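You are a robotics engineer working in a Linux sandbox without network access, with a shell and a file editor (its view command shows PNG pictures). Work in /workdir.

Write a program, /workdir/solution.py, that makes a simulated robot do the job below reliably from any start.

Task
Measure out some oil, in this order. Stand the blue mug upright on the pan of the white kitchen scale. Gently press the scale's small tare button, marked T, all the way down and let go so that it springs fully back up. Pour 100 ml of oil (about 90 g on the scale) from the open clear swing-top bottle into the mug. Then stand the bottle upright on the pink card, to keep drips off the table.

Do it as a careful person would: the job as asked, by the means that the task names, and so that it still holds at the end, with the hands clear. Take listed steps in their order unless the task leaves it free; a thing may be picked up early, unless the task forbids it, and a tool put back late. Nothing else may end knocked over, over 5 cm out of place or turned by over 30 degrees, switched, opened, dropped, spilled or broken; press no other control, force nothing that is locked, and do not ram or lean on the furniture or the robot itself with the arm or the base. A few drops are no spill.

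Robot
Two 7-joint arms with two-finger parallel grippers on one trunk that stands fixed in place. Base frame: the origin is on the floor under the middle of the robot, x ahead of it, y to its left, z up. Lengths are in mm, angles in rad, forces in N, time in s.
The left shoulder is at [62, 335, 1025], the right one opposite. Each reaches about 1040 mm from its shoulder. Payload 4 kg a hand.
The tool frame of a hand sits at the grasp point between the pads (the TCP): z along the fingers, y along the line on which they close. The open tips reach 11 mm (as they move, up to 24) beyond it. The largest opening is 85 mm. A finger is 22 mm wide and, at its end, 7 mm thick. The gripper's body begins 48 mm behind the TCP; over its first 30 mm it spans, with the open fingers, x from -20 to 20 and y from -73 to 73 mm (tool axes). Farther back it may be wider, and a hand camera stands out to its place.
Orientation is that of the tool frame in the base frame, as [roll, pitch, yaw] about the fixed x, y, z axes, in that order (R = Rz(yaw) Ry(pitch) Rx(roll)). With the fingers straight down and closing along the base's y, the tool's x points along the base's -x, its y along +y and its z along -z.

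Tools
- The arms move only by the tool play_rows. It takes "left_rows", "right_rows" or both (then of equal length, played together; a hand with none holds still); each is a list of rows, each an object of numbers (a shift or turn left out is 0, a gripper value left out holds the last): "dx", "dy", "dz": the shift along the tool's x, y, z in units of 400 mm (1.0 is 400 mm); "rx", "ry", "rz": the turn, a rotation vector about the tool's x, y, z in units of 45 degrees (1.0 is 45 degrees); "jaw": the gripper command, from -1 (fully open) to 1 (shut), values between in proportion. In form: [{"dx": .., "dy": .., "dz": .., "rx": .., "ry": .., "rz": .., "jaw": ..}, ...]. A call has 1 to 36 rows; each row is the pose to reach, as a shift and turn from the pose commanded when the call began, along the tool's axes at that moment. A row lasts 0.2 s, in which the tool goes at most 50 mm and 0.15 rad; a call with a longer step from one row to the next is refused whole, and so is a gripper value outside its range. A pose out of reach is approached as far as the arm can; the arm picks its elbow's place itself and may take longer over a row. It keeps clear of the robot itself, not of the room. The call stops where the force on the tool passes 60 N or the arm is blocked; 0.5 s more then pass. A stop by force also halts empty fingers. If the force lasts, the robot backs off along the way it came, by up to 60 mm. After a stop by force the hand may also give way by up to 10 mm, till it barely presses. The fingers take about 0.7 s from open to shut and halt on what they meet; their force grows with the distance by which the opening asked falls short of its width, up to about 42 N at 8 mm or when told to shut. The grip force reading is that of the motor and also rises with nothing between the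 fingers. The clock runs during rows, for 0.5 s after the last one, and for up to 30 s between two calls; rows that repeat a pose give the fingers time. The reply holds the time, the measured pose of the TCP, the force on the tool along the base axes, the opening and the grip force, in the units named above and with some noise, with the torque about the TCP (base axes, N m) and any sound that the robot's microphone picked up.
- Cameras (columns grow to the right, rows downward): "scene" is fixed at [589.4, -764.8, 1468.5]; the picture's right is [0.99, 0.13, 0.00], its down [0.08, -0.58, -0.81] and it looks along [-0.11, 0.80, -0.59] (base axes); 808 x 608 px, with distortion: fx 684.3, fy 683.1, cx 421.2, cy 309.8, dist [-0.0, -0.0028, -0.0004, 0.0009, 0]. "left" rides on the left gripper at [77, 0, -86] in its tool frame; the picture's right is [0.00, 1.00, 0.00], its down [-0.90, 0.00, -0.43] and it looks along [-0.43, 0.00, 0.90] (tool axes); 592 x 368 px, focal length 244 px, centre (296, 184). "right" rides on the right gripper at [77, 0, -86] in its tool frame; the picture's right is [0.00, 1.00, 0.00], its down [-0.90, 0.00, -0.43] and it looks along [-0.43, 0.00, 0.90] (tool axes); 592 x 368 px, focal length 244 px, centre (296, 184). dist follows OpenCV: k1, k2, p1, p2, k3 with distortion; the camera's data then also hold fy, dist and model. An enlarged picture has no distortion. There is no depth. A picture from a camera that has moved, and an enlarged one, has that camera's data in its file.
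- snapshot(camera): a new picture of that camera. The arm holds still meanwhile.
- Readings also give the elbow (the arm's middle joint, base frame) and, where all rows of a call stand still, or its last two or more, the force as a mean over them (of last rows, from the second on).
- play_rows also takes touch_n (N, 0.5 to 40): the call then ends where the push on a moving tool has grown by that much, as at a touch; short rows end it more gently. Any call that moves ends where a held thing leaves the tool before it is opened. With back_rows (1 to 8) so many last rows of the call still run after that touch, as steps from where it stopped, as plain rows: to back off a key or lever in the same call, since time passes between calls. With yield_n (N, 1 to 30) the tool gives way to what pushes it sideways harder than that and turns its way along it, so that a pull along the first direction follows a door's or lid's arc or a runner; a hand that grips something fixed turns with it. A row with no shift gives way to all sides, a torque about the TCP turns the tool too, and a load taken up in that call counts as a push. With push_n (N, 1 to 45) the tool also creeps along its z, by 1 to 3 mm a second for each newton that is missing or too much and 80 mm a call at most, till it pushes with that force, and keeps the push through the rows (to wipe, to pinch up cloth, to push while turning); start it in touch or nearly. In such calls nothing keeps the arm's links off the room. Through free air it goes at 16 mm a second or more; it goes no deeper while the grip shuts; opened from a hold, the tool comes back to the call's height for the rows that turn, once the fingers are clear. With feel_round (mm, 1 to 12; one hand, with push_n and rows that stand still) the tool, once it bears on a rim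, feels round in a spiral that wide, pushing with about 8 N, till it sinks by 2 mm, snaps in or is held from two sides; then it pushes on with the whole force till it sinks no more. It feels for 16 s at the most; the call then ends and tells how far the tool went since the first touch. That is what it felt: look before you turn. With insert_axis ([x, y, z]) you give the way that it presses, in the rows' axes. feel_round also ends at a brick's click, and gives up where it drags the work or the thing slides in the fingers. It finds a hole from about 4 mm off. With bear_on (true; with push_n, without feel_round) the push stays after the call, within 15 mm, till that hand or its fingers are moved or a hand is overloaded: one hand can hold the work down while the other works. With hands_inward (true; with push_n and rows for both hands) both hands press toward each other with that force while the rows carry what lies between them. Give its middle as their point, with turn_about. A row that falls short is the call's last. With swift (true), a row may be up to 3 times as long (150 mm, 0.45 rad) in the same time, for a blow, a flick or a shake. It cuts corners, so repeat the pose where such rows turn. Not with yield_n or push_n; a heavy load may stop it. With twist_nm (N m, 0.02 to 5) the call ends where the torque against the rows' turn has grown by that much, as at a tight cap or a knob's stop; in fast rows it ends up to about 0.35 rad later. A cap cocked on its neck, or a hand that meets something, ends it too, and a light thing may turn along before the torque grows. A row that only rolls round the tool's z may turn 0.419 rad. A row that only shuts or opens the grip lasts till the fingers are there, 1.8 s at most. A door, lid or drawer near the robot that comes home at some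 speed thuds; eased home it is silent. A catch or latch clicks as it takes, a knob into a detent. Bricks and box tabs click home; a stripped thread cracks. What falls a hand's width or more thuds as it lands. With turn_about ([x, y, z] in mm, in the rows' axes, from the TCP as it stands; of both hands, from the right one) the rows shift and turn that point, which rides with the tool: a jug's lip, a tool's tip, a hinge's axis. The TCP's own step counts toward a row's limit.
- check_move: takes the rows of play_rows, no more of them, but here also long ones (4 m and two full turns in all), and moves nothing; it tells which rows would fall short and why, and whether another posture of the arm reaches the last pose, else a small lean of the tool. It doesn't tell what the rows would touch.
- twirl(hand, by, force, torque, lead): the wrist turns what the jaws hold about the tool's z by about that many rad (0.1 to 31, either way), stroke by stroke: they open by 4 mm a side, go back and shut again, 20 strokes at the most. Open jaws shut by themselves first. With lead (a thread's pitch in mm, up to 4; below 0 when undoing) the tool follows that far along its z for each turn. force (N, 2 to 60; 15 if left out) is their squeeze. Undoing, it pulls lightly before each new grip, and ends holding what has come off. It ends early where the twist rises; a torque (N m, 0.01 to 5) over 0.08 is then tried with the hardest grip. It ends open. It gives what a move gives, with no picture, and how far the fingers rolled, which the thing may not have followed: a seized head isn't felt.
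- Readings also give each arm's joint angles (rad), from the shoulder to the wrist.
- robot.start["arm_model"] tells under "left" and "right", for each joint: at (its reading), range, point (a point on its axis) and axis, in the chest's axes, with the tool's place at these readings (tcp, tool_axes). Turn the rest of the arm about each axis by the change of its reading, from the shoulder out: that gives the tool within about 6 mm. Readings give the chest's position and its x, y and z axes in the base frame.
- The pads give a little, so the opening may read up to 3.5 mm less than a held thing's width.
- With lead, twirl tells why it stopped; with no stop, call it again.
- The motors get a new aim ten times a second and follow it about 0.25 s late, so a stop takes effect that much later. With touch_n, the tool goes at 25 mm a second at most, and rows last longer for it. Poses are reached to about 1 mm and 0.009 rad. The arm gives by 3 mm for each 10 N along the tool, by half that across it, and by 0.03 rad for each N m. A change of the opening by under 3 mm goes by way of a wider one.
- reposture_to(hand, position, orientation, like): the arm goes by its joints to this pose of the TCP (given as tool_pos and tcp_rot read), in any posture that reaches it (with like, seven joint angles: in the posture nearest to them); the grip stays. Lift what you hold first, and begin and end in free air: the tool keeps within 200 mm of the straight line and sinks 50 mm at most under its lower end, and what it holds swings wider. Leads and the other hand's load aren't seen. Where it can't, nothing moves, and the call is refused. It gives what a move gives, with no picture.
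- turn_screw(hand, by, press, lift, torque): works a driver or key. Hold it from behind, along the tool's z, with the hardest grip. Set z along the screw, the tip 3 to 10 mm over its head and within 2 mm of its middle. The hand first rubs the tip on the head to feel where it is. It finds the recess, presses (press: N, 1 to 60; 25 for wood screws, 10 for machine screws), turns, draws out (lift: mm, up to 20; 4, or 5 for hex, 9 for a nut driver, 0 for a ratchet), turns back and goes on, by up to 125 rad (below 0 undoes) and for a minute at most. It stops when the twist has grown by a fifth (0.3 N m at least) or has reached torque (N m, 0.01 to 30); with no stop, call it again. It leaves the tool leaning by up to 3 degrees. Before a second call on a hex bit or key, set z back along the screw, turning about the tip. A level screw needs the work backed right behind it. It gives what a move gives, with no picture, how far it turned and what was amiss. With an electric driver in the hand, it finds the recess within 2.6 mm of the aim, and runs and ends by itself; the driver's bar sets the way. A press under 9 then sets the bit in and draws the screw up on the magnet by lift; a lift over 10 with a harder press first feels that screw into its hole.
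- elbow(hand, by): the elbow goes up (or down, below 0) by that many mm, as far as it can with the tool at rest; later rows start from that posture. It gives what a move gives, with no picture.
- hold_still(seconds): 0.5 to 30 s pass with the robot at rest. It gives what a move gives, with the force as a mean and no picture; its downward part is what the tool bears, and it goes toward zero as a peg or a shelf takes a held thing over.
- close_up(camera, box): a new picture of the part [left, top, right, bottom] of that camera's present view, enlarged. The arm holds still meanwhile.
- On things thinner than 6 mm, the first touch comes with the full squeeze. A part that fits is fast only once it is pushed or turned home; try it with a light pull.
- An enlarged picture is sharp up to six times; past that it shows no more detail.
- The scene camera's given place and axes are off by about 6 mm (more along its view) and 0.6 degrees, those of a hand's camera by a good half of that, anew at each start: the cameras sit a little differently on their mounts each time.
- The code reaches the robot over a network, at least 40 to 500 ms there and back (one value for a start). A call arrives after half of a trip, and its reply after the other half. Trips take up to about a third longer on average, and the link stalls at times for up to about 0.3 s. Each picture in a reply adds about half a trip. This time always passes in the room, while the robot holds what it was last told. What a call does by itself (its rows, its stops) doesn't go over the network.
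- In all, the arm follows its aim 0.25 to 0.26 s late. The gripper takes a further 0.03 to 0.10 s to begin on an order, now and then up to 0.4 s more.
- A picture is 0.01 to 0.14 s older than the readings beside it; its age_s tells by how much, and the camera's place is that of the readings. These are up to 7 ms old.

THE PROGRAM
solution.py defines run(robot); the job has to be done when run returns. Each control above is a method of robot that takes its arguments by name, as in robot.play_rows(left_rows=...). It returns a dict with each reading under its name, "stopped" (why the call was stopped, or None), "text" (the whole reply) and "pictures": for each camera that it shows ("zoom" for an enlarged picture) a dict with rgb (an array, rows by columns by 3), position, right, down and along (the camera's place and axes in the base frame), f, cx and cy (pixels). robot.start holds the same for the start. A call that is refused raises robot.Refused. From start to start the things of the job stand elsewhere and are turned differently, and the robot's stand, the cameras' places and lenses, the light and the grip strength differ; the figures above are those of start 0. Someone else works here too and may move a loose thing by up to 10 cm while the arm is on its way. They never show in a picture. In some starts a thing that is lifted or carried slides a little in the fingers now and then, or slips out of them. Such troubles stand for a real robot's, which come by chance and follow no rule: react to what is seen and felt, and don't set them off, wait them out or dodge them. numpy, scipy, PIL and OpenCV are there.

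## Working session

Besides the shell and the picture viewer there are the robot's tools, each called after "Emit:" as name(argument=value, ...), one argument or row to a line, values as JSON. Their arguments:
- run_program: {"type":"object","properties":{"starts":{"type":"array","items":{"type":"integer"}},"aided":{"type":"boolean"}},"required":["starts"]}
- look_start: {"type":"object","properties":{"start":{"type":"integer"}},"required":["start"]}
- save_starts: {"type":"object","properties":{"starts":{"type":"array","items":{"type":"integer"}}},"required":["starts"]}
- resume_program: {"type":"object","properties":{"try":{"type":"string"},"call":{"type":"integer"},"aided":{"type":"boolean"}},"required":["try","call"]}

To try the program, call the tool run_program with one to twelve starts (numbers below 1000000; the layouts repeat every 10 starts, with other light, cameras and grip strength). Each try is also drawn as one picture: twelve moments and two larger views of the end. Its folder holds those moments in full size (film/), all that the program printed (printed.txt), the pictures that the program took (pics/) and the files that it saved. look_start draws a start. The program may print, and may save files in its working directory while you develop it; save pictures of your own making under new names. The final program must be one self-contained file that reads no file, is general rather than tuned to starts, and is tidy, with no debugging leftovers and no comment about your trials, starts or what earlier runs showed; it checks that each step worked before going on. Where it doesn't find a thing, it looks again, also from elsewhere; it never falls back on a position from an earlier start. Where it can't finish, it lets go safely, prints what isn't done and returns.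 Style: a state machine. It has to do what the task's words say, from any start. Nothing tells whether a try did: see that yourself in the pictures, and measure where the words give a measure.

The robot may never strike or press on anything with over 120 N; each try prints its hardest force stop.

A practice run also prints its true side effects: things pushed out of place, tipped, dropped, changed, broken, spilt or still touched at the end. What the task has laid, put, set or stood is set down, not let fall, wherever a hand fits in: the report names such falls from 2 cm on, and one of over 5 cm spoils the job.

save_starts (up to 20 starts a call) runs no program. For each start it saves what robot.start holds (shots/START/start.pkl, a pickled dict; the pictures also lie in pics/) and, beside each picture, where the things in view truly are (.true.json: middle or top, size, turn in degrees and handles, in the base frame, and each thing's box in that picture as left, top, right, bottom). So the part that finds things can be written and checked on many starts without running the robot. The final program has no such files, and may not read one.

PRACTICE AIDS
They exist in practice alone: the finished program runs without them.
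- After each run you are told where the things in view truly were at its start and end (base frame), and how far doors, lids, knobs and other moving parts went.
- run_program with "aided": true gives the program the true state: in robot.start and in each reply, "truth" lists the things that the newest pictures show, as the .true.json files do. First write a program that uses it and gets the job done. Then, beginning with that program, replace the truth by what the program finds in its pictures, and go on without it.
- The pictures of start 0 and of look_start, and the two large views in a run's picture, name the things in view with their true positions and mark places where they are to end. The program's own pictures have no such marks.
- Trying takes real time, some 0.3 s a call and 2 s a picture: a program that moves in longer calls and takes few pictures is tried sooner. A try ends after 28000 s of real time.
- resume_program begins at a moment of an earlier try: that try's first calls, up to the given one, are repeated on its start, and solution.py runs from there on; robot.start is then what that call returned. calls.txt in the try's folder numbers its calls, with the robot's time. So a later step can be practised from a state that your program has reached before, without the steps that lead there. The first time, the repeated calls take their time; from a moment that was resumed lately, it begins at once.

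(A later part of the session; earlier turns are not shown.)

```bash
cd /workdir && cat src/d_see*
```

```text
# ---------------------------------------------------------------- pictures

WOOD_TINT = np.exp([0.215, 0.0, -0.465])    # the table's colour where white is neutral
CAMERA_AT = np.array([77.0, 0.0, -86.0])    # in the tool's axes
FINGERTIP = np.array([11.0, 0.0, 11.0])     # between the open tips, on the camera's side


def ramp(values, zero, one):
    return np.clip((values - zero) / (one - zero), 0, 1)


def mean_of_seen(values, share=0.6):
    """The mean along the last axis; NaN where too few of the values were in view."""
    seen = np.isfinite(values)
    mean = np.nansum(values, -1) / np.maximum(seen.sum(-1), 1)
    return np.where(seen.mean(-1) >= share, mean, np.nan)


def flat_grid(centre, half, step, heading=0.0):
    """Level points round a centre; columns run along the heading, rows to its left."""
    along, across = (np.arange(-size, size + 1e-6, step) for size in half)
    return centre + along[None, :, None] * level(heading) + across[:, None, None] * level(heading + 90)


class View:
    """A picture with its camera, and the part of it that the open fingers leave clear."""

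    def __init__(self, picture, tool=None):
        self.rgb = np.asarray(picture["rgb"], np.float32)
        self.position = np.asarray(picture["position"], float)
        self.R = np.column_stack([picture[key] for key in ("right", "down", "along")])
        self.K = np.array([[picture["f"], 0, picture["cx"]],
                           [0, picture.get("fy", picture["f"]), picture["cy"]],
                           [0, 0, 1]], float)
        if picture.get("dist") is not None:
            self.rgb = cv2.undistort(self.rgb, self.K, np.asarray(picture["dist"], float))
        self.clear = np.ones(self.rgb.shape[:2], bool)
        self.tool = tool
        if tool is not None:
            column, row = self.pixels(tool.p + tool.R @ FINGERTIP).astype(int)
            self.clear[row - 6:] = False
            self.clear[:row + 110, column - 76:column + 76] = True

    def pixels(self, points):
        """Columns and rows at which these points appear."""
        seen = (np.asarray(points, float) - self.position) @ self.R @ self.K.T
        return seen[..., :2] / np.maximum(seen[..., 2:], 1e-6)

    def pixel_size(self, point):
        return np.linalg.norm(point - self.position) / self.K[0, 0]

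    def sample(self, image, points):
        """An image of this view at a grid of points; NaN where they are out of view."""
        clear = self.clear if image.ndim == 2 else self.clear[..., None]
        grid = np.clip(self.pixels(points) - 0.5, -9, 9999).astype(np.float32)
        return cv2.remap(np.where(clear, image, np.nan).astype(np.float32), grid, None,
                         cv2.INTER_LINEAR, borderValue=(np.nan,) * 4)

    def round_about(self, feet, turns, radius, height):
        """Points on circles round upright axes; the turns count from the side facing the camera."""
        toward = self.position - feet
        facing = np.degrees(np.arctan2(toward[:, 1], toward[:, 0]))
        turns, radius, height = (part.ravel() for part in np.meshgrid(turns, radius, height))
        return feet[:, None] + level(facing[:, None] + turns) * radius[:, None] + UP * height[:, None]

    @cached_property
    def tints(self):
        """Red and blue against green, as logarithms, and the brightness."""
        red, green, blue = np.moveaxis(np.log(cv2.GaussianBlur(self.rgb, (0, 0), 0.6) + 4), -1, 0)
        return red - green, blue - green, self.rgb.max(-1)

    @cached_property
    def shade(self):
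        return -np.log(cv2.GaussianBlur(self.rgb[..., 1], (0, 0), 0.6) + 10)

    @cached_property
    def cool(self):
        """0 for wood, a half for white, 1 for the mug's blue."""
        red, blue, _ = self.tints
        return ramp(blue - red, -0.7, 0.7)

    @cached_property
    def blue(self):
        red, blue, light = self.tints
        return ramp(blue - red, 0.2, 0.7) * ramp(light, 25, 50)

    @cached_property
    def white(self):
        red, blue, light = self.tints
        return ramp(np.hypot(red, blue / 2), 0.13, 0.07) * ramp(light, 60, 100)

    @cached_property
    def pink(self):
        red, blue, light = self.tints
        return ramp(np.hypot(red - 0.14, (blue - 0.06) / 2.5), 0.11, 0.06) * ramp(light, 70, 110)

    @cached_property
    def amber(self):
        red, blue, light = self.tints
        return ramp(red + 0.3 * blue, 0.14, 0.3) * ramp(red, 1.0, 0.8) * ramp(light, 70, 110)


class Calibration:
    """A hand camera's colour cast and sideways error, from its pictures of the table."""

    def __init__(self, views):
        wood = np.median([np.median(view.rgb[view.clear], 0) for view in views], 0)
        self.gain = WOOD_TINT * wood[1] / wood
        self.sample = view = views[0]
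        tip = view.tool.p + view.tool.R @ FINGERTIP
        column, row = view.pixels(tip)
        strip = np.s_[int(row) + 15:int(row) + 45]
        warmth = np.max([other.rgb[strip][..., 0] - other.rgb[strip][..., 2] for other in views], 0)
        is_finger = warmth < 0.45 * (wood[0] - wood[2])
        middle = int(column)
        left = middle - 60 - is_finger[:, middle - 61::-1].argmax(1)
        right = middle + 60 + is_finger[:, middle + 60:].argmax(1)
        error = (column - np.median((left + right) / 2)) * view.pixel_size(tip)
        self.sideways = error if abs(error) < 8 else 0.0

    def apply(self, view):
        view.rgb = view.rgb * self.gain.astype(np.float32)
        view.position = view.position + view.R[:, 0] * self.sideways
        return view

    def box(self, tool, point, reach):
        """The part of the picture round a point, with the hand at the given pose."""
        view = self.sample
        point = view.tool.p + view.tool.R @ tool.R.T @ (point - tool.p)
        size, half = np.array(view.clear.shape[::-1]), reach / view.pixel_size(point)
        middle = np.clip(view.pixels(point), half, size - half)
        return np.r_[middle - half, middle + half].astype(int).tolist()


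# ---------------------------------------------------------------- finding things

class Scale(NamedTuple):
    middle: np.ndarray
    heading: float                  # from the display toward the back

    def point(self, offset, z=PAN_TOP):
        return at_height(self.middle + offset[0] * level(self.heading)
                         + offset[1] * level(self.heading + 90), z)

    def with_button_at(self, button):
        return Scale(self.middle + button - self.point(BUTTON_AT, BUTTON_TOP), self.heading)


class Mug(NamedTuple):
    foot: np.ndarray
    handle: float                   # heading of the handle


def overhead(views, layer, grid):
    """The median of what the views show at the points of a level grid; 0 where none does."""
    stack = np.array([view.sample(layer(view), grid) for view in views])
    count = np.isfinite(stack).sum(0)
    median = np.take_along_axis(np.sort(stack, 0), (count // 2)[None], 0)[0]
    return np.nan_to_num(median)


def find_rectangle(views, layer, size, around, reach):
    """Middle and lengthwise heading of a level patch of this colour and size, or None."""
    step = 2.0
    grid = flat_grid(around, reach, step)
    mask = ndimage.binary_closing(overhead(views, layer, grid) > 0.5, iterations=2)
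    mask = ndimage.binary_opening(ndimage.binary_fill_holes(mask), iterations=4)
    best, least = None, 0.3
    for contour in cv2.findContours(mask.astype(np.uint8), cv2.RETR_EXTERNAL, cv2.CHAIN_APPROX_NONE)[0]:
        middle, sides, heading = cv2.minAreaRect(contour)
        if sides[0] < sides[1]:
            sides, heading = sides[::-1], heading + 90
        misfit = np.abs((np.array(sides) + 1) * step / size - 1).sum()
        if misfit < least and cv2.contourArea(contour) > 0.7 * sides[0] * sides[1]:
            best, least = (grid[0, 0] + np.array([*middle, 0]) * step, heading), misfit
    return best


def dark_spot(view, around, reach):
    """The place near a point that looks most like the black tare button, and its contrast."""
    step = 0.5
    grid = flat_grid(at_height(around, BUTTON_TOP), (reach + 14, reach + 14), step)
    light = view.sample(view.tints[2], grid)
    if np.isnan(light).mean() > 0.5:
        return around, 0.0
    light = np.log(np.nan_to_num(light, nan=np.nanmedian(light)) + 20)
    radius = np.hypot(*np.mgrid[-26:27, -26:27]) * step
    disc, ring = (radius > 5) & (radius < 8.5), (radius > 10.5) & (radius < 13)
    contrast = cv2.filter2D(light, -1, ring / ring.sum() - disc / disc.sum())[28:-28, 28:-28]
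    best = np.unravel_index(contrast.argmax(), contrast.shape)
    return grid[28:-28, 28:-28][best], contrast[best]


def find_button(view, scale, reach):
    button, contrast = dark_spot(view, scale.point(BUTTON_AT), reach)
    return button if contrast > 0.25 else None


def find_scale(views, around, reach):
    """The white scale, turned so that its button is where a dark spot shows; or None."""
    found = find_rectangle(views, lambda view: view.white, SCALE_SIZE, at_height(around, PAN_TOP), reach)
    if found is None:
        return None
    scales = [Scale(found[0], wrapped(found[1] + turn)) for turn in (0, 180)]
    contrasts = [sum(dark_spot(view, scale.point(BUTTON_AT), 10)[1] for view in views) for scale in scales]
    return scales[np.argmax(contrasts)] if max(contrasts) > 0.25 else None


def find_card(views, around, reach):
    found = find_rectangle(views, lambda view: view.pink, CARD_SIZE, at_height(around, TABLE), reach)
    return None if found is None else found[0]


def search(likeness, hint, height, views, around, reach):
    """The foot at which an upright thing's likeness in the views is best, and that likeness.

    The search goes from coarse to fine, and only where a hint shows at the given height.
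    """
    step, score = np.clip(max(reach) / 60, 2, 7), 0.0
    grid = flat_grid(around, reach, step)
    feet = grid[ndimage.uniform_filter(overhead(views, hint, grid + UP * height), int(40 / step)) > 0.35]
    for _ in range(3 if len(feet) else 0):
        scores = np.array([likeness(view, feet, max(step / 2, view.pixel_size(around))) for view in views])
        total = np.nansum(scores, 0) / np.maximum(np.isfinite(scores).sum(0), min(len(views), 3))
        around, score = feet[total.argmax()], total.max()
        feet, step = flat_grid(around, (2 * step, 2 * step), step / 3).reshape(-1, 3), step / 3
    return around, score


def mug_likeness(view, feet, blur):
    """A white inside within a rim that stands out in colour, with a blue handle or wall beside it."""
    def ring(layer, radius, height=MUG_HEIGHT - 0.5):
        return view.sample(layer, view.round_about(feet, np.arange(0, 360, 12), radius, height))
    inner, rim, outer = (ring(view.cool, radius) for radius in (36.5 - blur, 38, 39.5 + blur))
    edge = mean_of_seen(np.abs(rim - inner) + np.abs(rim - outer))
    white = mean_of_seen(ramp(np.abs(inner - 0.5), 0.25, 0.1))
    return edge * white * ramp(mean_of_seen(ring(view.blue, 54, HANDLE_TOP), 0.4), 0, 0.02)


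def find_mug(views, around, reach):
    """The mug, standing at the height of the point round which to look, or None."""
    foot, score = search(mug_likeness, lambda view: view.cool > 0.2, MUG_HEIGHT, views, around, reach)
    if score < 0.12:
        return None
    headings = np.arange(0, 360, 3.0)
    handle = foot + level(headings)[:, None] * np.arange(50, 69, 3.0)[:, None] + UP * HANDLE_TOP
    blue = mean_of_seen(overhead(views, lambda view: view.blue * behind_mug(view, foot), handle))
    return Mug(foot, wrapped(headings[ndimage.gaussian_filter1d(blue, 2, mode="wrap").argmax()]))


def behind_mug(view, foot):
    """An image that is 0 where the mug's body is, else 1."""
    body = view.round_about(foot[None], np.arange(0, 360, 10), MUG_RADIUS + 3, (0, MUG_HEIGHT))[0]
    hull = cv2.convexHull(view.pixels(body).clip(-999, 1999).astype(np.int32))
    return cv2.fillConvexPoly(np.ones(view.clear.shape, np.float32), hull, 0)


def bottle_likeness(view, feet, blur, oil):
    """An evenly amber disc of oil that is darker than what lies round it, with clear glass above."""
    def ring(layer, radius, height=oil):
        return view.sample(layer, view.round_about(feet, np.arange(0, 360, 10), radius, height))
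    inner, outer = (ring(view.shade, OIL_RADIUS + side * (0.5 + blur)) for side in (-1, 1))
    edge = np.nan_to_num(np.clip((inner - outer) / 0.12, -1.5, 1)).mean(1)
    amber = mean_of_seen(ring(view.amber, (18, 34)))
    around = mean_of_seen(ring(view.amber, BOTTLE_RADIUS + 8 + blur, oil + 30), 0.3)
    return edge * amber * (1 - around)


def find_bottle(views, around, reach, grams_out):
    """The foot of the standing bottle, or None."""
    oil = OIL_LEVEL - grams_out / OIL_GRAMS_PER_MM
    foot, score = search(partial(bottle_likeness, oil=oil), lambda view: view.amber, oil,
                         views, at_height(around, TABLE), reach)
    return foot if score > 0.18 else None
```

```bash
cd /workdir && cat src/e_disp* src/f_clear*
```

```text
# ---------------------------------------------------------------- reading the scale

# The display's type, a character to the millimetre.
TYPE = {"012345": """
...+####+... ....+##+.... ...+####+... ...+####+... ......++#+.. .+########+.
..+######+.. ..+#####.... ..########.. .+########.. .....+####.. .+########+.
.+##+.+###.. .+######.... .###+.+###+. .###...###+. .....#####.. .###........
.+##...+##+. .##+.###.... .###...+###. +##+...+###. ....+#+###.. .###........
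.+#+....##+. .+...###.... .......+###. ........##+. ...+##.###.. .###........
.+#+....###. .....###.... .......+##+. .......+##+. ...##..+##.. .###+##++...
.##+....###. .....###.... ......+###.. ....+####+.. ..+#+..+#+.. .#########..
.##+....###. .....##+.... .....+###+.. ....+###+... .+##...###.. .###+++###+.
.##+....###. .....##+.... ....+###+... .....++###+. .##+...###.. ........###.
.##+....###. .....##+.... ...+###..... ........###. +##....###+. ........###.
.##+....##+. .....##+.... ..+##+...... ..+.....###. ############ ........###.
.+##...+##+. .....###.... .+##+....... +##+....###. +########### +##+....###.
.+##+.+###.. ....+###+++. .###+++++++. .###+.+####. .......###.. .###+.+###+.
..#######+.. .##########. +##########. .+########.. .......###.. .+########..
...+####+... .##########. +##########. ..++####+... .......###.. ..++####+...
""", "6789g": """
...+####+... +##########. ...+####+... ..+#####+... ..#####++##+
..+#######.. +##########. .+########.. .+#######+.. .+###++####+
..###..###+. .+......###. .###...+##+. .+##..+###.. .###....###+
.+##....++.. .......+##+. .###....###. .##+...+##+. +###....+##+
.+#+........ .......##+.. .###....###. .+#+....##+. +##+....+##+
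.##+.+++.... ......+##... .+##+..+##+. .##+....###. +##+....+##+
.##+#####+.. .....+##+... ..+######+.. .###...+###. +##+....+##+
+####++###+. .....###.... ..+######+.. .+##+++####. .###....###+
.###...+###. ....+##+.... .+##+..+##+. ..+####+###. .###+..+###+
.##+....###. ....###..... .##+....###. ...+++..###. .+#########+
.##+....###. ...+###..... +##+....###. ........##+. ..+###+.+##+
.###....###. ...+##+..... +##+....###. .+++...+##+. ........+##+
.+##+..###+. ...###+..... .###...+###. .###+.+###.. .+++....###.
..+#######.. ...###...... .+########+. .+#######... .+###++###+.
...+####+... ...###...... ..+#####+... ..++###+.... ..+######+..
"""}


@cache
def glyph(name):
    """The ink of one character at 0.5 mm, with a blank edge above and below."""
    names = next(names for names in TYPE if name in names)
    lines = [line.split()[names.index(name)] for line in TYPE[names].strip().splitlines()]
    ink = np.pad(np.float32([[".+#".index(mark) for mark in line] for line in lines]), ((1, 1), (0, 0)))
    return cv2.GaussianBlur(cv2.resize(ink, None, fx=2, fy=2), (0, 0), 0.8)


def read_digits(view, scale, count):
    """The number shown, if it has this many digits, else None. The text is centred."""
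    step, play = (0.46 if count == 3 else 0.5), 18
    grid = flat_grid(scale.point(DISPLAY_AT), (90 * step, 44 * step), step, scale.heading - 90)[::-1]
    light = cv2.GaussianBlur(np.nan_to_num(view.sample(view.rgb[..., 1], grid), nan=255), (0, 0), 0.8)
    ink = cv2.morphologyEx(light, cv2.MORPH_BLACKHAT, np.ones((13, 13)))

    def fit(name, column, row):
        part = ink[row - play:row + play + 34, column - play:column + play + 24]
        return cv2.dilate(cv2.matchTemplate(part, glyph(name), cv2.TM_CCOEFF_NORMED), np.ones((3, 3)))

    def digit_fits(place):
        return np.array([fit(name, 72 - 12 * count + 24 * place, 23) for name in "0123456789"])

    digits = np.array([digit_fits(place) for place in range(count)])
    fits = np.array([*digits.max(1), fit("g", 85 + 12 * count, 31)])
    row, column = np.unravel_index(fits.sum(0).argmax(), fits.shape[1:])
    ranked = np.sort(digits[:, :, row, column], 1)
    if fits[:, row, column].min() < 0.7 or (ranked[:, -1] - ranked[:, -2]).min() < 0.02:
        return None
    if count == 1:                  # a faint digit, or glare that hides one, may come before it
        glare = np.mean(light[row + 7:row + 37, column + 18:column + 42] > 245)
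        if glare > 0.3 or digit_fits(-1)[:, row, column].max() > 0.55:
            return None
    return int("".join(map(str, digits[:, :, row, column].argmax(1))))


def read_display(view, scale):
    """The grams on the display, or None where they can't be read."""
    readings = (read_digits(view, scale, count) for count in (3, 2, 1))
    return next((grams for grams in readings if grams is not None), None)


# ---------------------------------------------------------------- keeping clear

# The open hand and its wrist as balls: x, y, z in the tool's axes, and the radius.
HAND = np.array([(x, side * y, z, radius) for side in (-1, 1) for x, y, z, radius in [
    (0, 46, 0, 12), (0, 50, -30, 15), (0, 54, -62, 23), (82, 25, -100, 22)]] + [
    (0, 0, -85, 40), (-32, 0, -103, 25), (0, 0, -135, 42), (0, 0, -190, 48), (0, 0, -250, 50), (0, 0, -310, 55)])


def behind(view, grid, step, things):
    """The part of a grid on the table that upright things, each (foot, radius, height), hide."""
    mask = np.zeros(grid.shape[:2], np.uint8)
    for foot, radius, height in things:
        for point in np.linspace(foot, foot + UP * height, 16):
            spread = (view.position[2] - TABLE) / (view.position[2] - point[2])
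            middle = (view.position + (point - view.position) * spread - grid[0, 0]) / step
            cv2.circle(mask, middle[:2].astype(int).tolist(), int(radius * spread / step), 1, -1)
    return mask > 0


def raised_points(near, far, left_out):
    """Points above the table, from two pictures taken at one height, one behind the other."""
    step = 2.0
    grid = flat_grid(at_height(near.position, TABLE) + (350, 0, 0), (560, 560), step)
    images = [view.sample(view.rgb, grid) for view in (near, far)]
    seen = [np.isfinite(image[..., 0]) for image in images]
    both = seen[0] & seen[1]
    images[1] *= np.median(images[0][both] / (images[1][both] + 1), 0)
    matcher = cv2.StereoSGBM_create(minDisparity=-8, numDisparities=112, blockSize=3, P1=300, P2=1500,
                                    disp12MaxDiff=1, uniquenessRatio=10, speckleWindowSize=30, speckleRange=1)
    shift = matcher.compute(*[np.nan_to_num(image).clip(0, 255).astype(np.uint8) for image in images]) / 16
    partner = np.clip(np.arange(shift.shape[1]) - shift.round().astype(int), 0, shift.shape[1] - 1)
    inner = [ndimage.binary_erosion(mask, iterations=4) & ~behind(view, grid, step, left_out)
             for view, mask in zip((near, far), seen)]
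    plain = np.nan_to_num(near.sample(np.maximum(near.pink, near.white), grid)) > 0.5
    good = (shift > 0) & inner[0] & np.take_along_axis(inner[1], partner, 1)
    good &= ~ndimage.binary_opening(plain, iterations=6)        # nothing to match on a plain patch
    share = shift[good] * step / (shift[good] * step + np.linalg.norm(near.position - far.position))
    return grid[good] + (near.position - grid[good]) * share[:, None]


class Clutter:
    """What else stands on the table, as columns of points."""

    CELL, CORNER, SHAPE, LOWEST = 5.0, np.array([200.0, -800.0]), (220, 320), TABLE + 45

    def __init__(self, sweeps, mug, bottle):
        left_out = [(mug.foot, HANDLE_REACH + 10, MUG_HEIGHT), (bottle, BOTTLE_RADIUS + 12, BOTTLE_HEIGHT - 45),
                    (bottle, 38, BOTTLE_HEIGHT + 5)]
        maps = []
        for far, near in itertools.chain(*map(itertools.pairwise, sweeps)):
            points = raised_points(near, far, left_out)
            cells = ((points[:, :2] - self.CORNER) // self.CELL).astype(int)
            inside = ((cells >= 0) & (cells < self.SHAPE)).all(1)
            maps.append(np.zeros(self.SHAPE))
            np.maximum.at(maps[-1], tuple(cells[inside].T), points[inside, 2])
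        heights = np.sort(maps, 0)[-2]                          # two pairs have to agree
        patches, _ = ndimage.label(ndimage.binary_dilation(heights > self.LOWEST))
        cells = np.argwhere((heights > self.LOWEST) & (np.bincount(patches.ravel())[patches] > 12))
        self.tops = np.column_stack([self.CORNER + (cells + 0.5) * self.CELL, heights[tuple(cells.T)]])
        columns = (self.tops[:, None] - UP * np.arange(0, 400, 12)[:, None]).reshape(-1, 3)
        self.solid = cKDTree(columns[columns[:, 2] > TABLE])

    def path_room(self, poses):
        return self.hand_room(*map(np.array, zip(*poses))).min()

    def hand_room(self, positions, turns):
        """For each position and orientation of a hand, how far it is from the clutter."""
        balls = positions[:, None] + HAND[:, :3] @ np.swapaxes(turns, 1, 2)
        return (self.solid.query(balls, distance_upper_bound=150)[0] - HAND[:, 3]).min(1).clip(max=60)

    def body_room(self, feet, radius, fence):
        """How far an upright body at each foot is from the clutter and a fence of further points."""
        return cKDTree(np.vstack([self.tops, *fence])[:, :2]).query(feet[..., :2])[0] - radius

    def widest_way(self, begin, goal, radius, fence=()):
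        """Poses that carry an upright body at one height from pose to pose, well clear of things."""
        step = 8.0
        half = np.abs(goal.p - begin.p)[:2] / 2 + (300, 100)
        points = flat_grid(at_height((begin.p + goal.p) / 2, begin.p[2]), half, step).reshape(-1, 3)

        def distances(where):
            return [np.linalg.norm((where - end.p)[:, :2], axis=1) for end in (begin, goal)]

        def turns(where):
            gone, left = distances(where)
            return begin.R @ Rotation.from_rotvec(np.outer(gone / (gone + left + 1e-6), begin.turn_to(goal))).as_matrix()

        room = np.minimum(self.body_room(points, radius, fence), self.hand_room(points, turns(points)) + 10)
        cost = 1 + np.exp((24 - room) / 7)
        pairs = cKDTree(points).query_pairs(2.3 * step, output_type="ndarray").T
        lengths = np.linalg.norm(points[pairs[0]] - points[pairs[1]], axis=1)
        graph = sparse.csr_matrix((lengths * cost[pairs].mean(0), pairs), (len(points),) * 2)
        first, node = np.argmin(distances(points), axis=1)
        before = dijkstra(graph, directed=False, indices=first, return_predecessors=True)[1]
        way = [at_height(goal.p, begin.p[2])] * 3
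        while node != first:
            way.append(points[node])
            node = before[node]
        way = ndimage.uniform_filter1d([begin.p] * 2 + way[::-1], 3, axis=0, mode="nearest")
        poses = [begin, *map(Pose, way, turns(way)), goal]
        return [pose for a, b in itertools.pairwise(poses) for pose in a.line_to(b)]


def scale_fence(scale):
    """The scale, and a line from it to the table's edge, since there is no way past on that side."""
    return [flat_grid(scale.middle, np.array(SCALE_SIZE) / 2, 10.0, scale.heading).reshape(-1, 3),
            scale.middle - np.arange(0, 600, 10)[:, None] * level(scale.heading)]
```

```bash
cd /workdir && cat src/g_job*
```

```text
# ---------------------------------------------------------------- poses

# Joint angles that name an arm's postures: fingers down, and fingers level.
STEEP = {"left": (0.2, 0.4, 0.0, 1.0, 0.0, 1.1, 0.0), "right": (0.0, 0.4, 0.0, 1.0, 0.0, 1.1, 0.0)}
LYING = {"left": (-0.9, 1.2, -1.2, 1.5, -0.8, 0.5, 2.1), "right": (0.46, 0.91, -0.18, 1.58, -0.65, -1.1, 0.5)}

OPEN, SHUT = -1.0, 1.0
HIGH = TABLE + 430                  # a hand this high is above everything on the table
MUG_GRIP, MUG_LEAN, MUG_LIFT = 75.0, 20.0, 36.0
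NECK_GRIP, BOTTLE_LIFT = 241.0, 28.0
POUR_HEADING = -75.0                # the way the bottle tips
NECK_HEADING = POUR_HEADING + 15    # the left hand's fingers on the neck
BRING_HEADING = 50.0                # the right hand's fingers as it brings the bottle
OIL_GRAMS, MOST_TILT = 91, 96.0
NECK_WIDTH = 35.0
SHUT_TIPS = 23.5                    # how far the shut fingers reach beyond the grasp point
PRESS_FORCE = 4.0                   # well over what the button's spring bears at its stop


def best_of(options, name):
    """The best of (merit, ...) tuples, less its merit; earlier ones are liked a little better."""
    usable = [(merit - 0.025 * place, choice) for place, (merit, *choice) in enumerate(options) if merit > 0]
    if not usable:
        raise Trouble(f"there is no free {name}")
    return max(usable, key=lambda option: option[0])[1]


def vantage(side, point):
    """A high pose from which the hand's camera has the point in view."""
    across = max(point[1] + 200, 200) if side == "left" else min(point[1] - 60, -200)
    return Pose(np.array([np.clip(point[0] - 240, 240, 720), across, HIGH]), leaning(0, 33))


def pour_poses(mug, tilt, gap=0.0):
    """Both hands' poses for a tilt of the bottle; the lip comes over the mug as it tips."""
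    ahead = level(POUR_HEADING)
    axis, under = cos(tilt) * UP + sin(tilt) * ahead, cos(tilt) * ahead - sin(tilt) * UP
    across = np.cross(axis, under)
    lip = at_height(mug - ahead * (8 + 200 * max(0, 1 - sin(tilt) / sin(75))),
                    TABLE + max(150, 80 + 215 * cos(tilt) + BOTTLE_RADIUS * sin(tilt)))
    base = lip - 12 * under - BOTTLE_HEIGHT * axis
    turn = NECK_HEADING - POUR_HEADING
    prop = axes((across * cos(20) - axis * sin(20)) * cos(8) + under * sin(8), -under)
    return {"left": Pose(base + NECK_GRIP * axis, axes(under * cos(turn) + across * sin(turn), axis)),
            "right": Pose(base + 45 * axis + (BOTTLE_RADIUS + gap) * under - 11 * prop[:, 0], prop)}


# ---------------------------------------------------------------- the job

class Job:
    """The job as a state machine: each state is a method that returns the next state."""

    MOST_TROUBLES, MOST_VISITS = 6, 30

    def __init__(self, robot):
        self.rig = Rig(robot)
        self.scale = self.mug = self.bottle = self.card = self.clutter = None
        self.postures = dict.fromkeys(SIDES)
        self.carrier = "right"      # the hand that is to take the bottle
        self.tilt = None            # of the bottle, while the right hand props it
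        self.flow_tilt = None       # at which the oil last ran
        self.mug_heading = None     # of the right hand as it stands the mug down
        self.grams = 0
        self.tared = self.poured = False
        self.troubles = 0

    def run(self):
        state, visits = self.survey, Counter()
        while state is not None:
            name = state.__name__
            visits[name] += 1
            try:
                if visits[name] > self.MOST_VISITS:
                    self.troubles = self.MOST_TROUBLES
                    raise Trouble("no headway")
                state = state()
            except Trouble as trouble:
                print(f"Trouble in {name}: {trouble}")
                self.troubles += 1
                self.let_go()
                go_on = self.troubles < self.MOST_TROUBLES and not self.rig.holds
                state = self.survey if go_on else self.give_up

    # ------------------------------------------------------------ what is known

    @property
    def mug_stands_on_pan(self):
        return (self.mug is not None and self.mug.foot[2] == PAN_TOP
                and apart(self.mug.foot, self.scale.point(PAN_AT)) < 35)

    @property
    def bottle_stands_on_card(self):
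        return self.bottle is not None and self.card is not None and apart(self.bottle, self.card) < 25

    @property
    def station(self):
        """Where the bottle changes hands, and from where it is tipped."""
        return at_height(pour_poses(self.mug.foot, 0)["left"].p, TABLE)

    def next_step(self):
        if not self.mug_stands_on_pan:
            return self.take_mug
        if not self.tared:
            return self.tare
        if not (self.poured and self.bottle_stands_on_card):
            at_station = apart(self.bottle, self.station) < 110
            self.carrier = "left" if self.poured or at_station else "right"
            return self.take_bottle
        return self.finish

    # ------------------------------------------------------------ states

    def survey(self):
        """Sweep both hand cameras over the table, on other lanes after each trouble."""
        rig = self.rig
        lanes = {side: y + (0, -70, 70)[self.troubles % 3] for side, y in zip(SIDES, (210, -210))}

        def stop(side, x):
            R = leaning(0, np.interp(x, (260, 740), (30, 50)))
            return Pose(np.array([x, lanes[side], HIGH + 114]) - R @ CAMERA_AT, R)

        if not any(self.postures.values()):
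            rig.move_both({side: Pose(np.array([380, 1.4 * lanes[side], HIGH]), rig.told[side].R)
                           for side in SIDES}, give=100)
        for side in SIDES:
            self.steepen(side, stop(side, 740))
        sweeps = {side: [] for side in SIDES}
        for x in range(740, 259, -80):
            rig.move_both({side: stop(side, x) for side in SIDES})
            for side in SIDES:
                sweeps[side].append(rig.look(side))
        for side, sweep in sweeps.items():
            if side not in rig.cameras:
                rig.cameras[side] = Calibration(sweep)
                sweeps[side] = [rig.cameras[side].apply(view) for view in sweep]

        views, middle, reach = sweeps["left"] + sweeps["right"], np.array([700, -50, TABLE]), (450, 560)
        self.scale = need(find_scale(views, middle, reach), "the scale")
        self.mug = need(find_mug(views, self.scale.middle, (80, 60)) or find_mug(views, middle, reach), "the mug")
        self.bottle = need(find_bottle(views, middle, reach, self.grams), "the bottle")
        self.note_card(find_card(views, middle, reach))
        self.clutter = Clutter(sweeps.values(), self.mug, self.bottle)
        return self.next_step()

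    def take_mug(self):
        rig = self.rig
        self.steepen("left", vantage("left", self.scale.middle))
        grasp, self.mug_heading = self.choose_mug_grasp()
        for distance, reach in ((170, 130), (75, 60)):
            rig.move("right", grasp.backed(distance), settle=2)
            before = self.mug
            self.mug = need(find_mug([rig.look("right")], before.foot, (reach, reach)), "the mug")
            if apart(self.mug.foot, before.foot) > 20 or abs(wrapped(self.mug.handle - before.handle)) > 20:
                rig.move("right", grasp.backed(170))
                return self.take_mug
            grasp = Pose(self.mug.foot + UP * MUG_GRIP, grasp.R)
        self.grasp("right", grasp, 2 * MUG_RADIUS, TABLE + MUG_GRIP + MUG_LIFT)
        return self.place_mug

    def place_mug(self):
        rig = self.rig

        def way_to_pan():
            over = Pose(self.scale.point(PAN_AT, rig.told["right"].p[2]), leaning(self.mug_heading, MUG_LEAN))
            return self.clutter.widest_way(rig.told["right"], over, MUG_RADIUS + 20)

        self.carry("right", [pose for pose in way_to_pan() if apart(pose.p, self.scale.middle) > 240])
        scale = find_scale([rig.look("left")], self.scale.middle, (240, 220))
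        if scale is not None and apart(scale.middle, self.scale.middle) > 15:
            self.scale = scale
        self.carry("right", way_to_pan())
        foot = at_height(rig.told["right"].p, PAN_TOP)
        self.set_down("right", PAN_TOP + MUG_GRIP)
        self.mug = need(find_mug([rig.look("right")], foot, (40, 40)), "the mug on the pan")
        self.steepen("right", vantage("right", self.bottle))
        return self.next_step()

    def tare(self):
        rig = self.rig
        R = leaning(self.scale.heading - 10, 0)
        above = Pose(self.scale.point(BUTTON_AT, BUTTON_TOP + 140), R)
        self.steepen("left", above.raised(120))
        rig.move("left", above, settle=2)
        button = need(find_button(rig.look("left"), self.scale, 25), "the tare button")
        self.scale = self.scale.with_button_at(button)
        touch = Pose(button + UP * SHUT_TIPS, R)
        rig.grip("left", SHUT)
        rig.move("left", touch.raised(8), step=20, settle=2)
        rest = rig.load("left")
        rig.move("left", touch.raised(-4), step=1, touch_n=1.5)
        while rest - rig.load("left") < PRESS_FORCE:
            if rig.told["left"].p[2] < touch.p[2] - 10:
                raise Trouble("the tare button was not felt")
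            rig.move("left", rig.told["left"].raised(-1.2))
        rig.move("left", touch.raised(15), step=4)
        rig.move("left", above, settle=2)
        rig.grip("left", OPEN)
        for shift in ((0, 0, 0), (-35, 0, 0), (-35, 45, 0), (0, 45, 40)):
            rig.move("left", above.shifted(shift))
            grams = self.read_scale("left")
            if grams is not None:
                break
        if need(grams, "the display") > 1:
            return self.tare
        self.tared = True
        self.steepen("left", vantage("left", self.scale.middle))
        return self.next_step()

    def take_bottle(self):
        rig, side = self.rig, self.carrier
        self.lay(side)
        grasp = self.choose_neck_grasp(side)
        for look, reach in ((grasp.backed(150).raised(50), 130), (grasp.backed(105), 60)):
            rig.move(side, look.shifted(self.bottle + UP * NECK_GRIP - grasp.p), settle=2)
            before = self.bottle
            self.bottle = need(find_bottle([rig.look(side)], before, (reach, reach), self.grams), "the bottle")
            if apart(self.bottle, before) > 25:
                rig.move(side, grasp.backed(150).raised(50))
                return self.take_bottle
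        self.grasp(side, Pose(self.bottle + UP * NECK_GRIP, grasp.R), NECK_WIDTH, TABLE + NECK_GRIP + BOTTLE_LIFT)
        if side == "right":
            return self.bring_bottle
        return self.place_bottle if self.poured else self.prop_bottle

    def bring_bottle(self):
        self.carry("right", self.bottle_way("right", self.station, BRING_HEADING))
        self.set_down("right", TABLE + NECK_GRIP)
        self.bottle = self.station
        self.rig.move("right", self.prop_ready())
        return self.next_step()

    def prop_bottle(self):
        """Set the right hand's shut fingers under the bottle's body, and tip it to short of pouring."""
        rig = self.rig
        self.carry("left", rig.told["left"].line_to(pour_poses(self.mug.foot, 0)["left"], step=10))
        self.lay("right")
        rig.move("right", self.prop_ready(), jaw=SHUT)
        rig.move("right", pour_poses(self.mug.foot, 0, gap=25)["right"], step=15)
        self.tilt = 0.0
        rig.move("right", pour_poses(self.mug.foot, 0)["right"], step=4)
        self.tip_to(58)
        if rig.load("right") < 2.5:
            raise Trouble("the bottle does not rest on the right hand")
        mug = need(find_mug([rig.look("left")], self.mug.foot, (40, 40)), "the mug")
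        if apart(mug.foot, self.mug.foot) > 20:
            raise Trouble("the mug has moved")
        self.mug = mug
        self.tip_to(74)
        button = find_button(rig.look("left"), self.scale, 15)
        if button is not None:
            self.scale = self.scale.with_button_at(button)
        return self.weigh

    def weigh(self):
        """Read the scale while no oil runs; tipping back moves any glare off the display."""
        self.rig.call("hold_still", seconds=2)
        while (grams := self.read_scale("left")) is None:
            if self.tilt < 55:
                raise Trouble("the display cannot be read")
            self.tip_to(self.tilt - 4)
        if grams > self.grams + 40 or grams < self.grams - 15:
            raise Trouble(f"the display shows {grams} g, which cannot be the oil")
        self.grams = grams
        self.poured = grams >= OIL_GRAMS - 3
        return self.right_bottle if self.poured else self.pour

    def pour(self):
        """Tip on in small steps, holding the flow to a rate that falls as the amount is neared."""
        rig = self.rig
        self.tip_to(max(self.tilt, 74) if self.flow_tilt is None else self.flow_tilt - 0.6)
        first, then, rate, misses = self.grams, rig.readings["t"], 0.0, 0
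        while self.grams < OIL_GRAMS and misses < 2:
            if self.tilt > MOST_TILT:
                raise Trouble("no oil arrives in the mug")
            wanted = np.clip((OIL_GRAMS - self.grams) / 6, 0.9, 4.5)
            step = 0.6 if self.grams < 2 and first < 2 else np.clip((wanted - rate) * 0.09, -0.8, 0.4)
            self.tip_to(self.tilt + (step if misses == 0 else 0.2))
            grams, now = self.read_scale("left"), rig.readings["t"]
            if grams is None or not -10 <= grams - self.grams <= 15 * (now - then):
                misses += 1
            else:
                rate = (grams - self.grams) / (now - then)
                self.grams, then, misses = grams, now, 0
        self.flow_tilt = self.tilt
        self.tip_to(self.tilt - 7, step=3)
        return self.weigh

    def right_bottle(self):
        self.unprop()
        self.steepen("right", vantage("right", self.card))
        return self.place_bottle

    def place_bottle(self):
        rig = self.rig
        self.note_card(find_card([rig.look("right")], self.card, (190, 190)))
        way = self.bottle_way("left", *self.choose_card_place())
        self.carry("left", [pose for pose in way if apart(pose.p, self.card) > 190])
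        self.note_card(find_card([rig.look("right")], self.card, (190, 190)))
        foot, heading = self.choose_card_place()
        self.carry("left", self.bottle_way("left", foot, heading))
        self.set_down("left", TABLE + NECK_GRIP)
        self.bottle = need(find_bottle([rig.look("left")], foot, (40, 40), self.grams), "the bottle on the card")
        rig.move("left", self.lying_rest("left"))
        self.note_card(find_card([rig.look("right")], self.card, (190, 190)))
        return self.next_step()

    def finish(self):
        print(f"Done: {self.grams} g of oil are in the mug, and the bottle stands on the card.")

    def give_up(self):
        placed = self.scale is not None and self.mug_stands_on_pan
        steps = {"standing the mug on the scale": placed, "taring": self.tared,
                 f"pouring ({self.grams} g so far)": self.poured,
                 "standing the bottle on the card": self.poured and self.bottle_stands_on_card}
        print("Not done:", "; ".join(name for name, done in steps.items() if not done) or "the last check")

    # ------------------------------------------------------------ choices

    def choose_mug_grasp(self):
        """The grasp beside the handle that leaves the arm most room, and the heading to end with."""
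        def option(offset):
            grasp = Pose(self.mug.foot + UP * MUG_GRIP, leaning(self.mug.handle + offset, MUG_LEAN))
            heading = np.clip(offset - 35, 0, 80)
            end = Pose(self.scale.point(PAN_AT, PAN_TOP + MUG_GRIP), leaning(heading, MUG_LEAN))
            path = self.through("right", grasp.backed(170), grasp, end, end.backed(100))
            return self.merit("right", path), grasp, heading
        return best_of(map(option, (10, -10, 30, -25, 45, 155, 135, 175)), "grasp on the mug")

    def choose_neck_grasp(self, side):
        def option(heading):
            grasp = Pose(self.bottle + UP * NECK_GRIP, lying(heading))
            path = self.through(side, grasp.backed(150).raised(50), grasp.backed(105), grasp, grasp.raised(BOTTLE_LIFT))
            return self.merit(side, path), grasp
        usual = 10 if side == "right" else NECK_HEADING
        return best_of((option(usual + turn) for turn in (0, 10, -10, 20, -20, 30, -30, 40, -40)),
                       "grasp on the bottle")[0]

    def choose_card_place(self):
        """The spot near the card's middle with most room, and the left hand's heading there."""
        spots = flat_grid(self.card, (8, 8), 4.0).reshape(-1, 3)
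        room = self.clutter.body_room(spots, BOTTLE_RADIUS, scale_fence(self.scale)).clip(max=20)
        foot = spots[np.argmax(room - 0.3 * np.linalg.norm(spots - self.card, axis=1))]

        def option(heading):
            end = Pose(foot + UP * NECK_GRIP, lying(heading))
            return self.merit("left", self.through("left", end, end.backed(120))), foot, heading
        return best_of((option(NECK_HEADING + turn) for turn in (-10, 0, -20, 10, -30, -40)), "way to the card")

    def through(self, side, *poses):
        return [pose for a, b in itertools.pairwise((self.rig.told[side], *poses))
                for pose in a.line_to(b, step=40, turn=15)]

    def merit(self, side, path):
        """Up to 1 for a path that keeps well off the joints' limits and the clutter; below 0 if it cannot."""
        return min(1, self.rig.room(side, path) / 0.35 - 0.01, (self.clutter.path_room(path[len(path) // 4:]) + 10) / 45)

    # ------------------------------------------------------------ skills

    def note_card(self, card):
        """Keep the card's last known place while something hides it."""
        self.card = need(self.card if card is None else card, "the card")

    def read_scale(self, side):
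        return read_display(self.rig.zoom(side, self.scale.point(DISPLAY_AT), 50), self.scale)

    def lying_rest(self, side):
        if side == "right":
            return Pose(np.array([640, -200, HIGH - 30]), lying(10))
        return Pose(self.scale.point((-115, 345), HIGH - 40), lying(NECK_HEADING))

    def steepen(self, side, pose):
        """Bring a hand to a high pose with its fingers down."""
        rig = self.rig
        if self.postures[side] is STEEP:
            if rig.told[side].p[2] < HIGH - 170:
                rig.move(side, Pose(at_height(rig.told[side].p, HIGH - 150), rig.told[side].R))
            rig.move(side, pose, settle=2)
            return
        if self.postures[side] is LYING:
            rig.move(side, self.lying_rest(side), give=60)
        rig.reposture(side, pose, STEEP[side])
        self.postures[side] = STEEP

    def lay(self, side):
        """Bring an arm into the posture with its fingers level."""
        if self.postures[side] is not LYING:
            self.rig.reposture(side, self.lying_rest(side), LYING[side])
            self.postures[side] = LYING

    def grasp(self, side, pose, width, height):
        """Close in along the fingers, grip, lift to a height, and check that the thing came along."""
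        rig = self.rig
        rig.move(side, pose.backed(65), step=10)
        if rig.move(side, pose, step=5, settle=2, touch_n=4):
            raise Trouble("the fingers met something on their way in")
        rig.grip(side, SHUT)
        if abs(rig.read(side, "width") - width) > 6:
            raise Trouble(f"the {side} hand closed on {rig.read(side, 'width'):.0f} mm, not {width:.0f}")
        rig.holds[side] = rig.read(side, "width")
        rig.move(side, Pose(at_height(pose.p, height), pose.R), step=6, settle=6)
        if rig.load(side) < 1.5:
            raise Trouble(f"the {side} hand has lifted no weight")

    def carry(self, side, way):
        if way:
            self.rig.play({side: way + way[-1:] * 2})

    def bottle_way(self, side, foot, heading):
        begin = self.rig.told[side]
        goal = Pose(at_height(foot, TABLE + NECK_GRIP + BOTTLE_LIFT), lying(heading))
        return self.clutter.widest_way(begin, goal, BOTTLE_RADIUS, scale_fence(self.scale))

    def set_down(self, side, height):
        """Lower the held thing until it is borne, at about this height of the hand; then leave it."""
        rig = self.rig
        weight = rig.load(side)
        lowest = Pose(at_height(rig.told[side].p, height - 8), rig.told[side].R)
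        press = 1.0 if self.postures[side] is STEEP else 3.0
        for _ in range(4):
            touched = rig.move(side, lowest, step=2, touch_n=2)
            if touched:
                rig.move(side, rig.told[side].raised(-press))
            if rig.load(side) < weight - 1.2:
                return self.release(side)
        raise Trouble(f"nothing bears what the {side} hand holds")

    def release(self, side):
        self.rig.holds.pop(side, None)
        self.rig.grip(side, OPEN)
        self.rig.move(side, self.rig.told[side].backed(110), step=12, settle=2)

    def prop_ready(self):
        return pour_poses(self.mug.foot, 0, gap=25)["right"].backed(110).raised(60)

    def tip_to(self, tilt, step=2.0):
        tilts = np.linspace(self.tilt, tilt, int(abs(tilt - self.tilt) // step) + 2)[1:]
        for part in np.array_split(tilts, len(tilts) // 15 + 1):
            poses = [pour_poses(self.mug.foot, angle) for angle in part]
            self.rig.play({side: [pose[side] for pose in poses] for side in SIDES}, give=25)
            self.tilt = part[-1]

    def unprop(self):
        """Tip the bottle back upright and take the right hand from under it."""
        if "left" in self.rig.holds:
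            self.tip_to(0)
            self.rig.move("right", pour_poses(self.mug.foot, 0, gap=25)["right"], step=8)
        self.tilt = None
        self.rig.move("right", self.prop_ready(), step=15)
        self.rig.grip("right", OPEN)

    def let_go(self):
        """After a trouble: stand down whatever is held, and take the hands away from it."""
        def free(side):
            if side in self.rig.holds:
                self.set_down(side, TABLE + (MUG_GRIP if self.postures[side] is STEEP else NECK_GRIP))
            elif self.rig.told[side].p[2] < HIGH - 120:
                self.release(side)

        actions = [partial(free, side) for side in SIDES]
        for action in actions if self.tilt is None else [self.unprop, actions[0]]:
            try:
                action()
            except Trouble as trouble:
                print(f"Trouble while letting go: {trouble}")


def run(robot):
    Job(robot).run()
```

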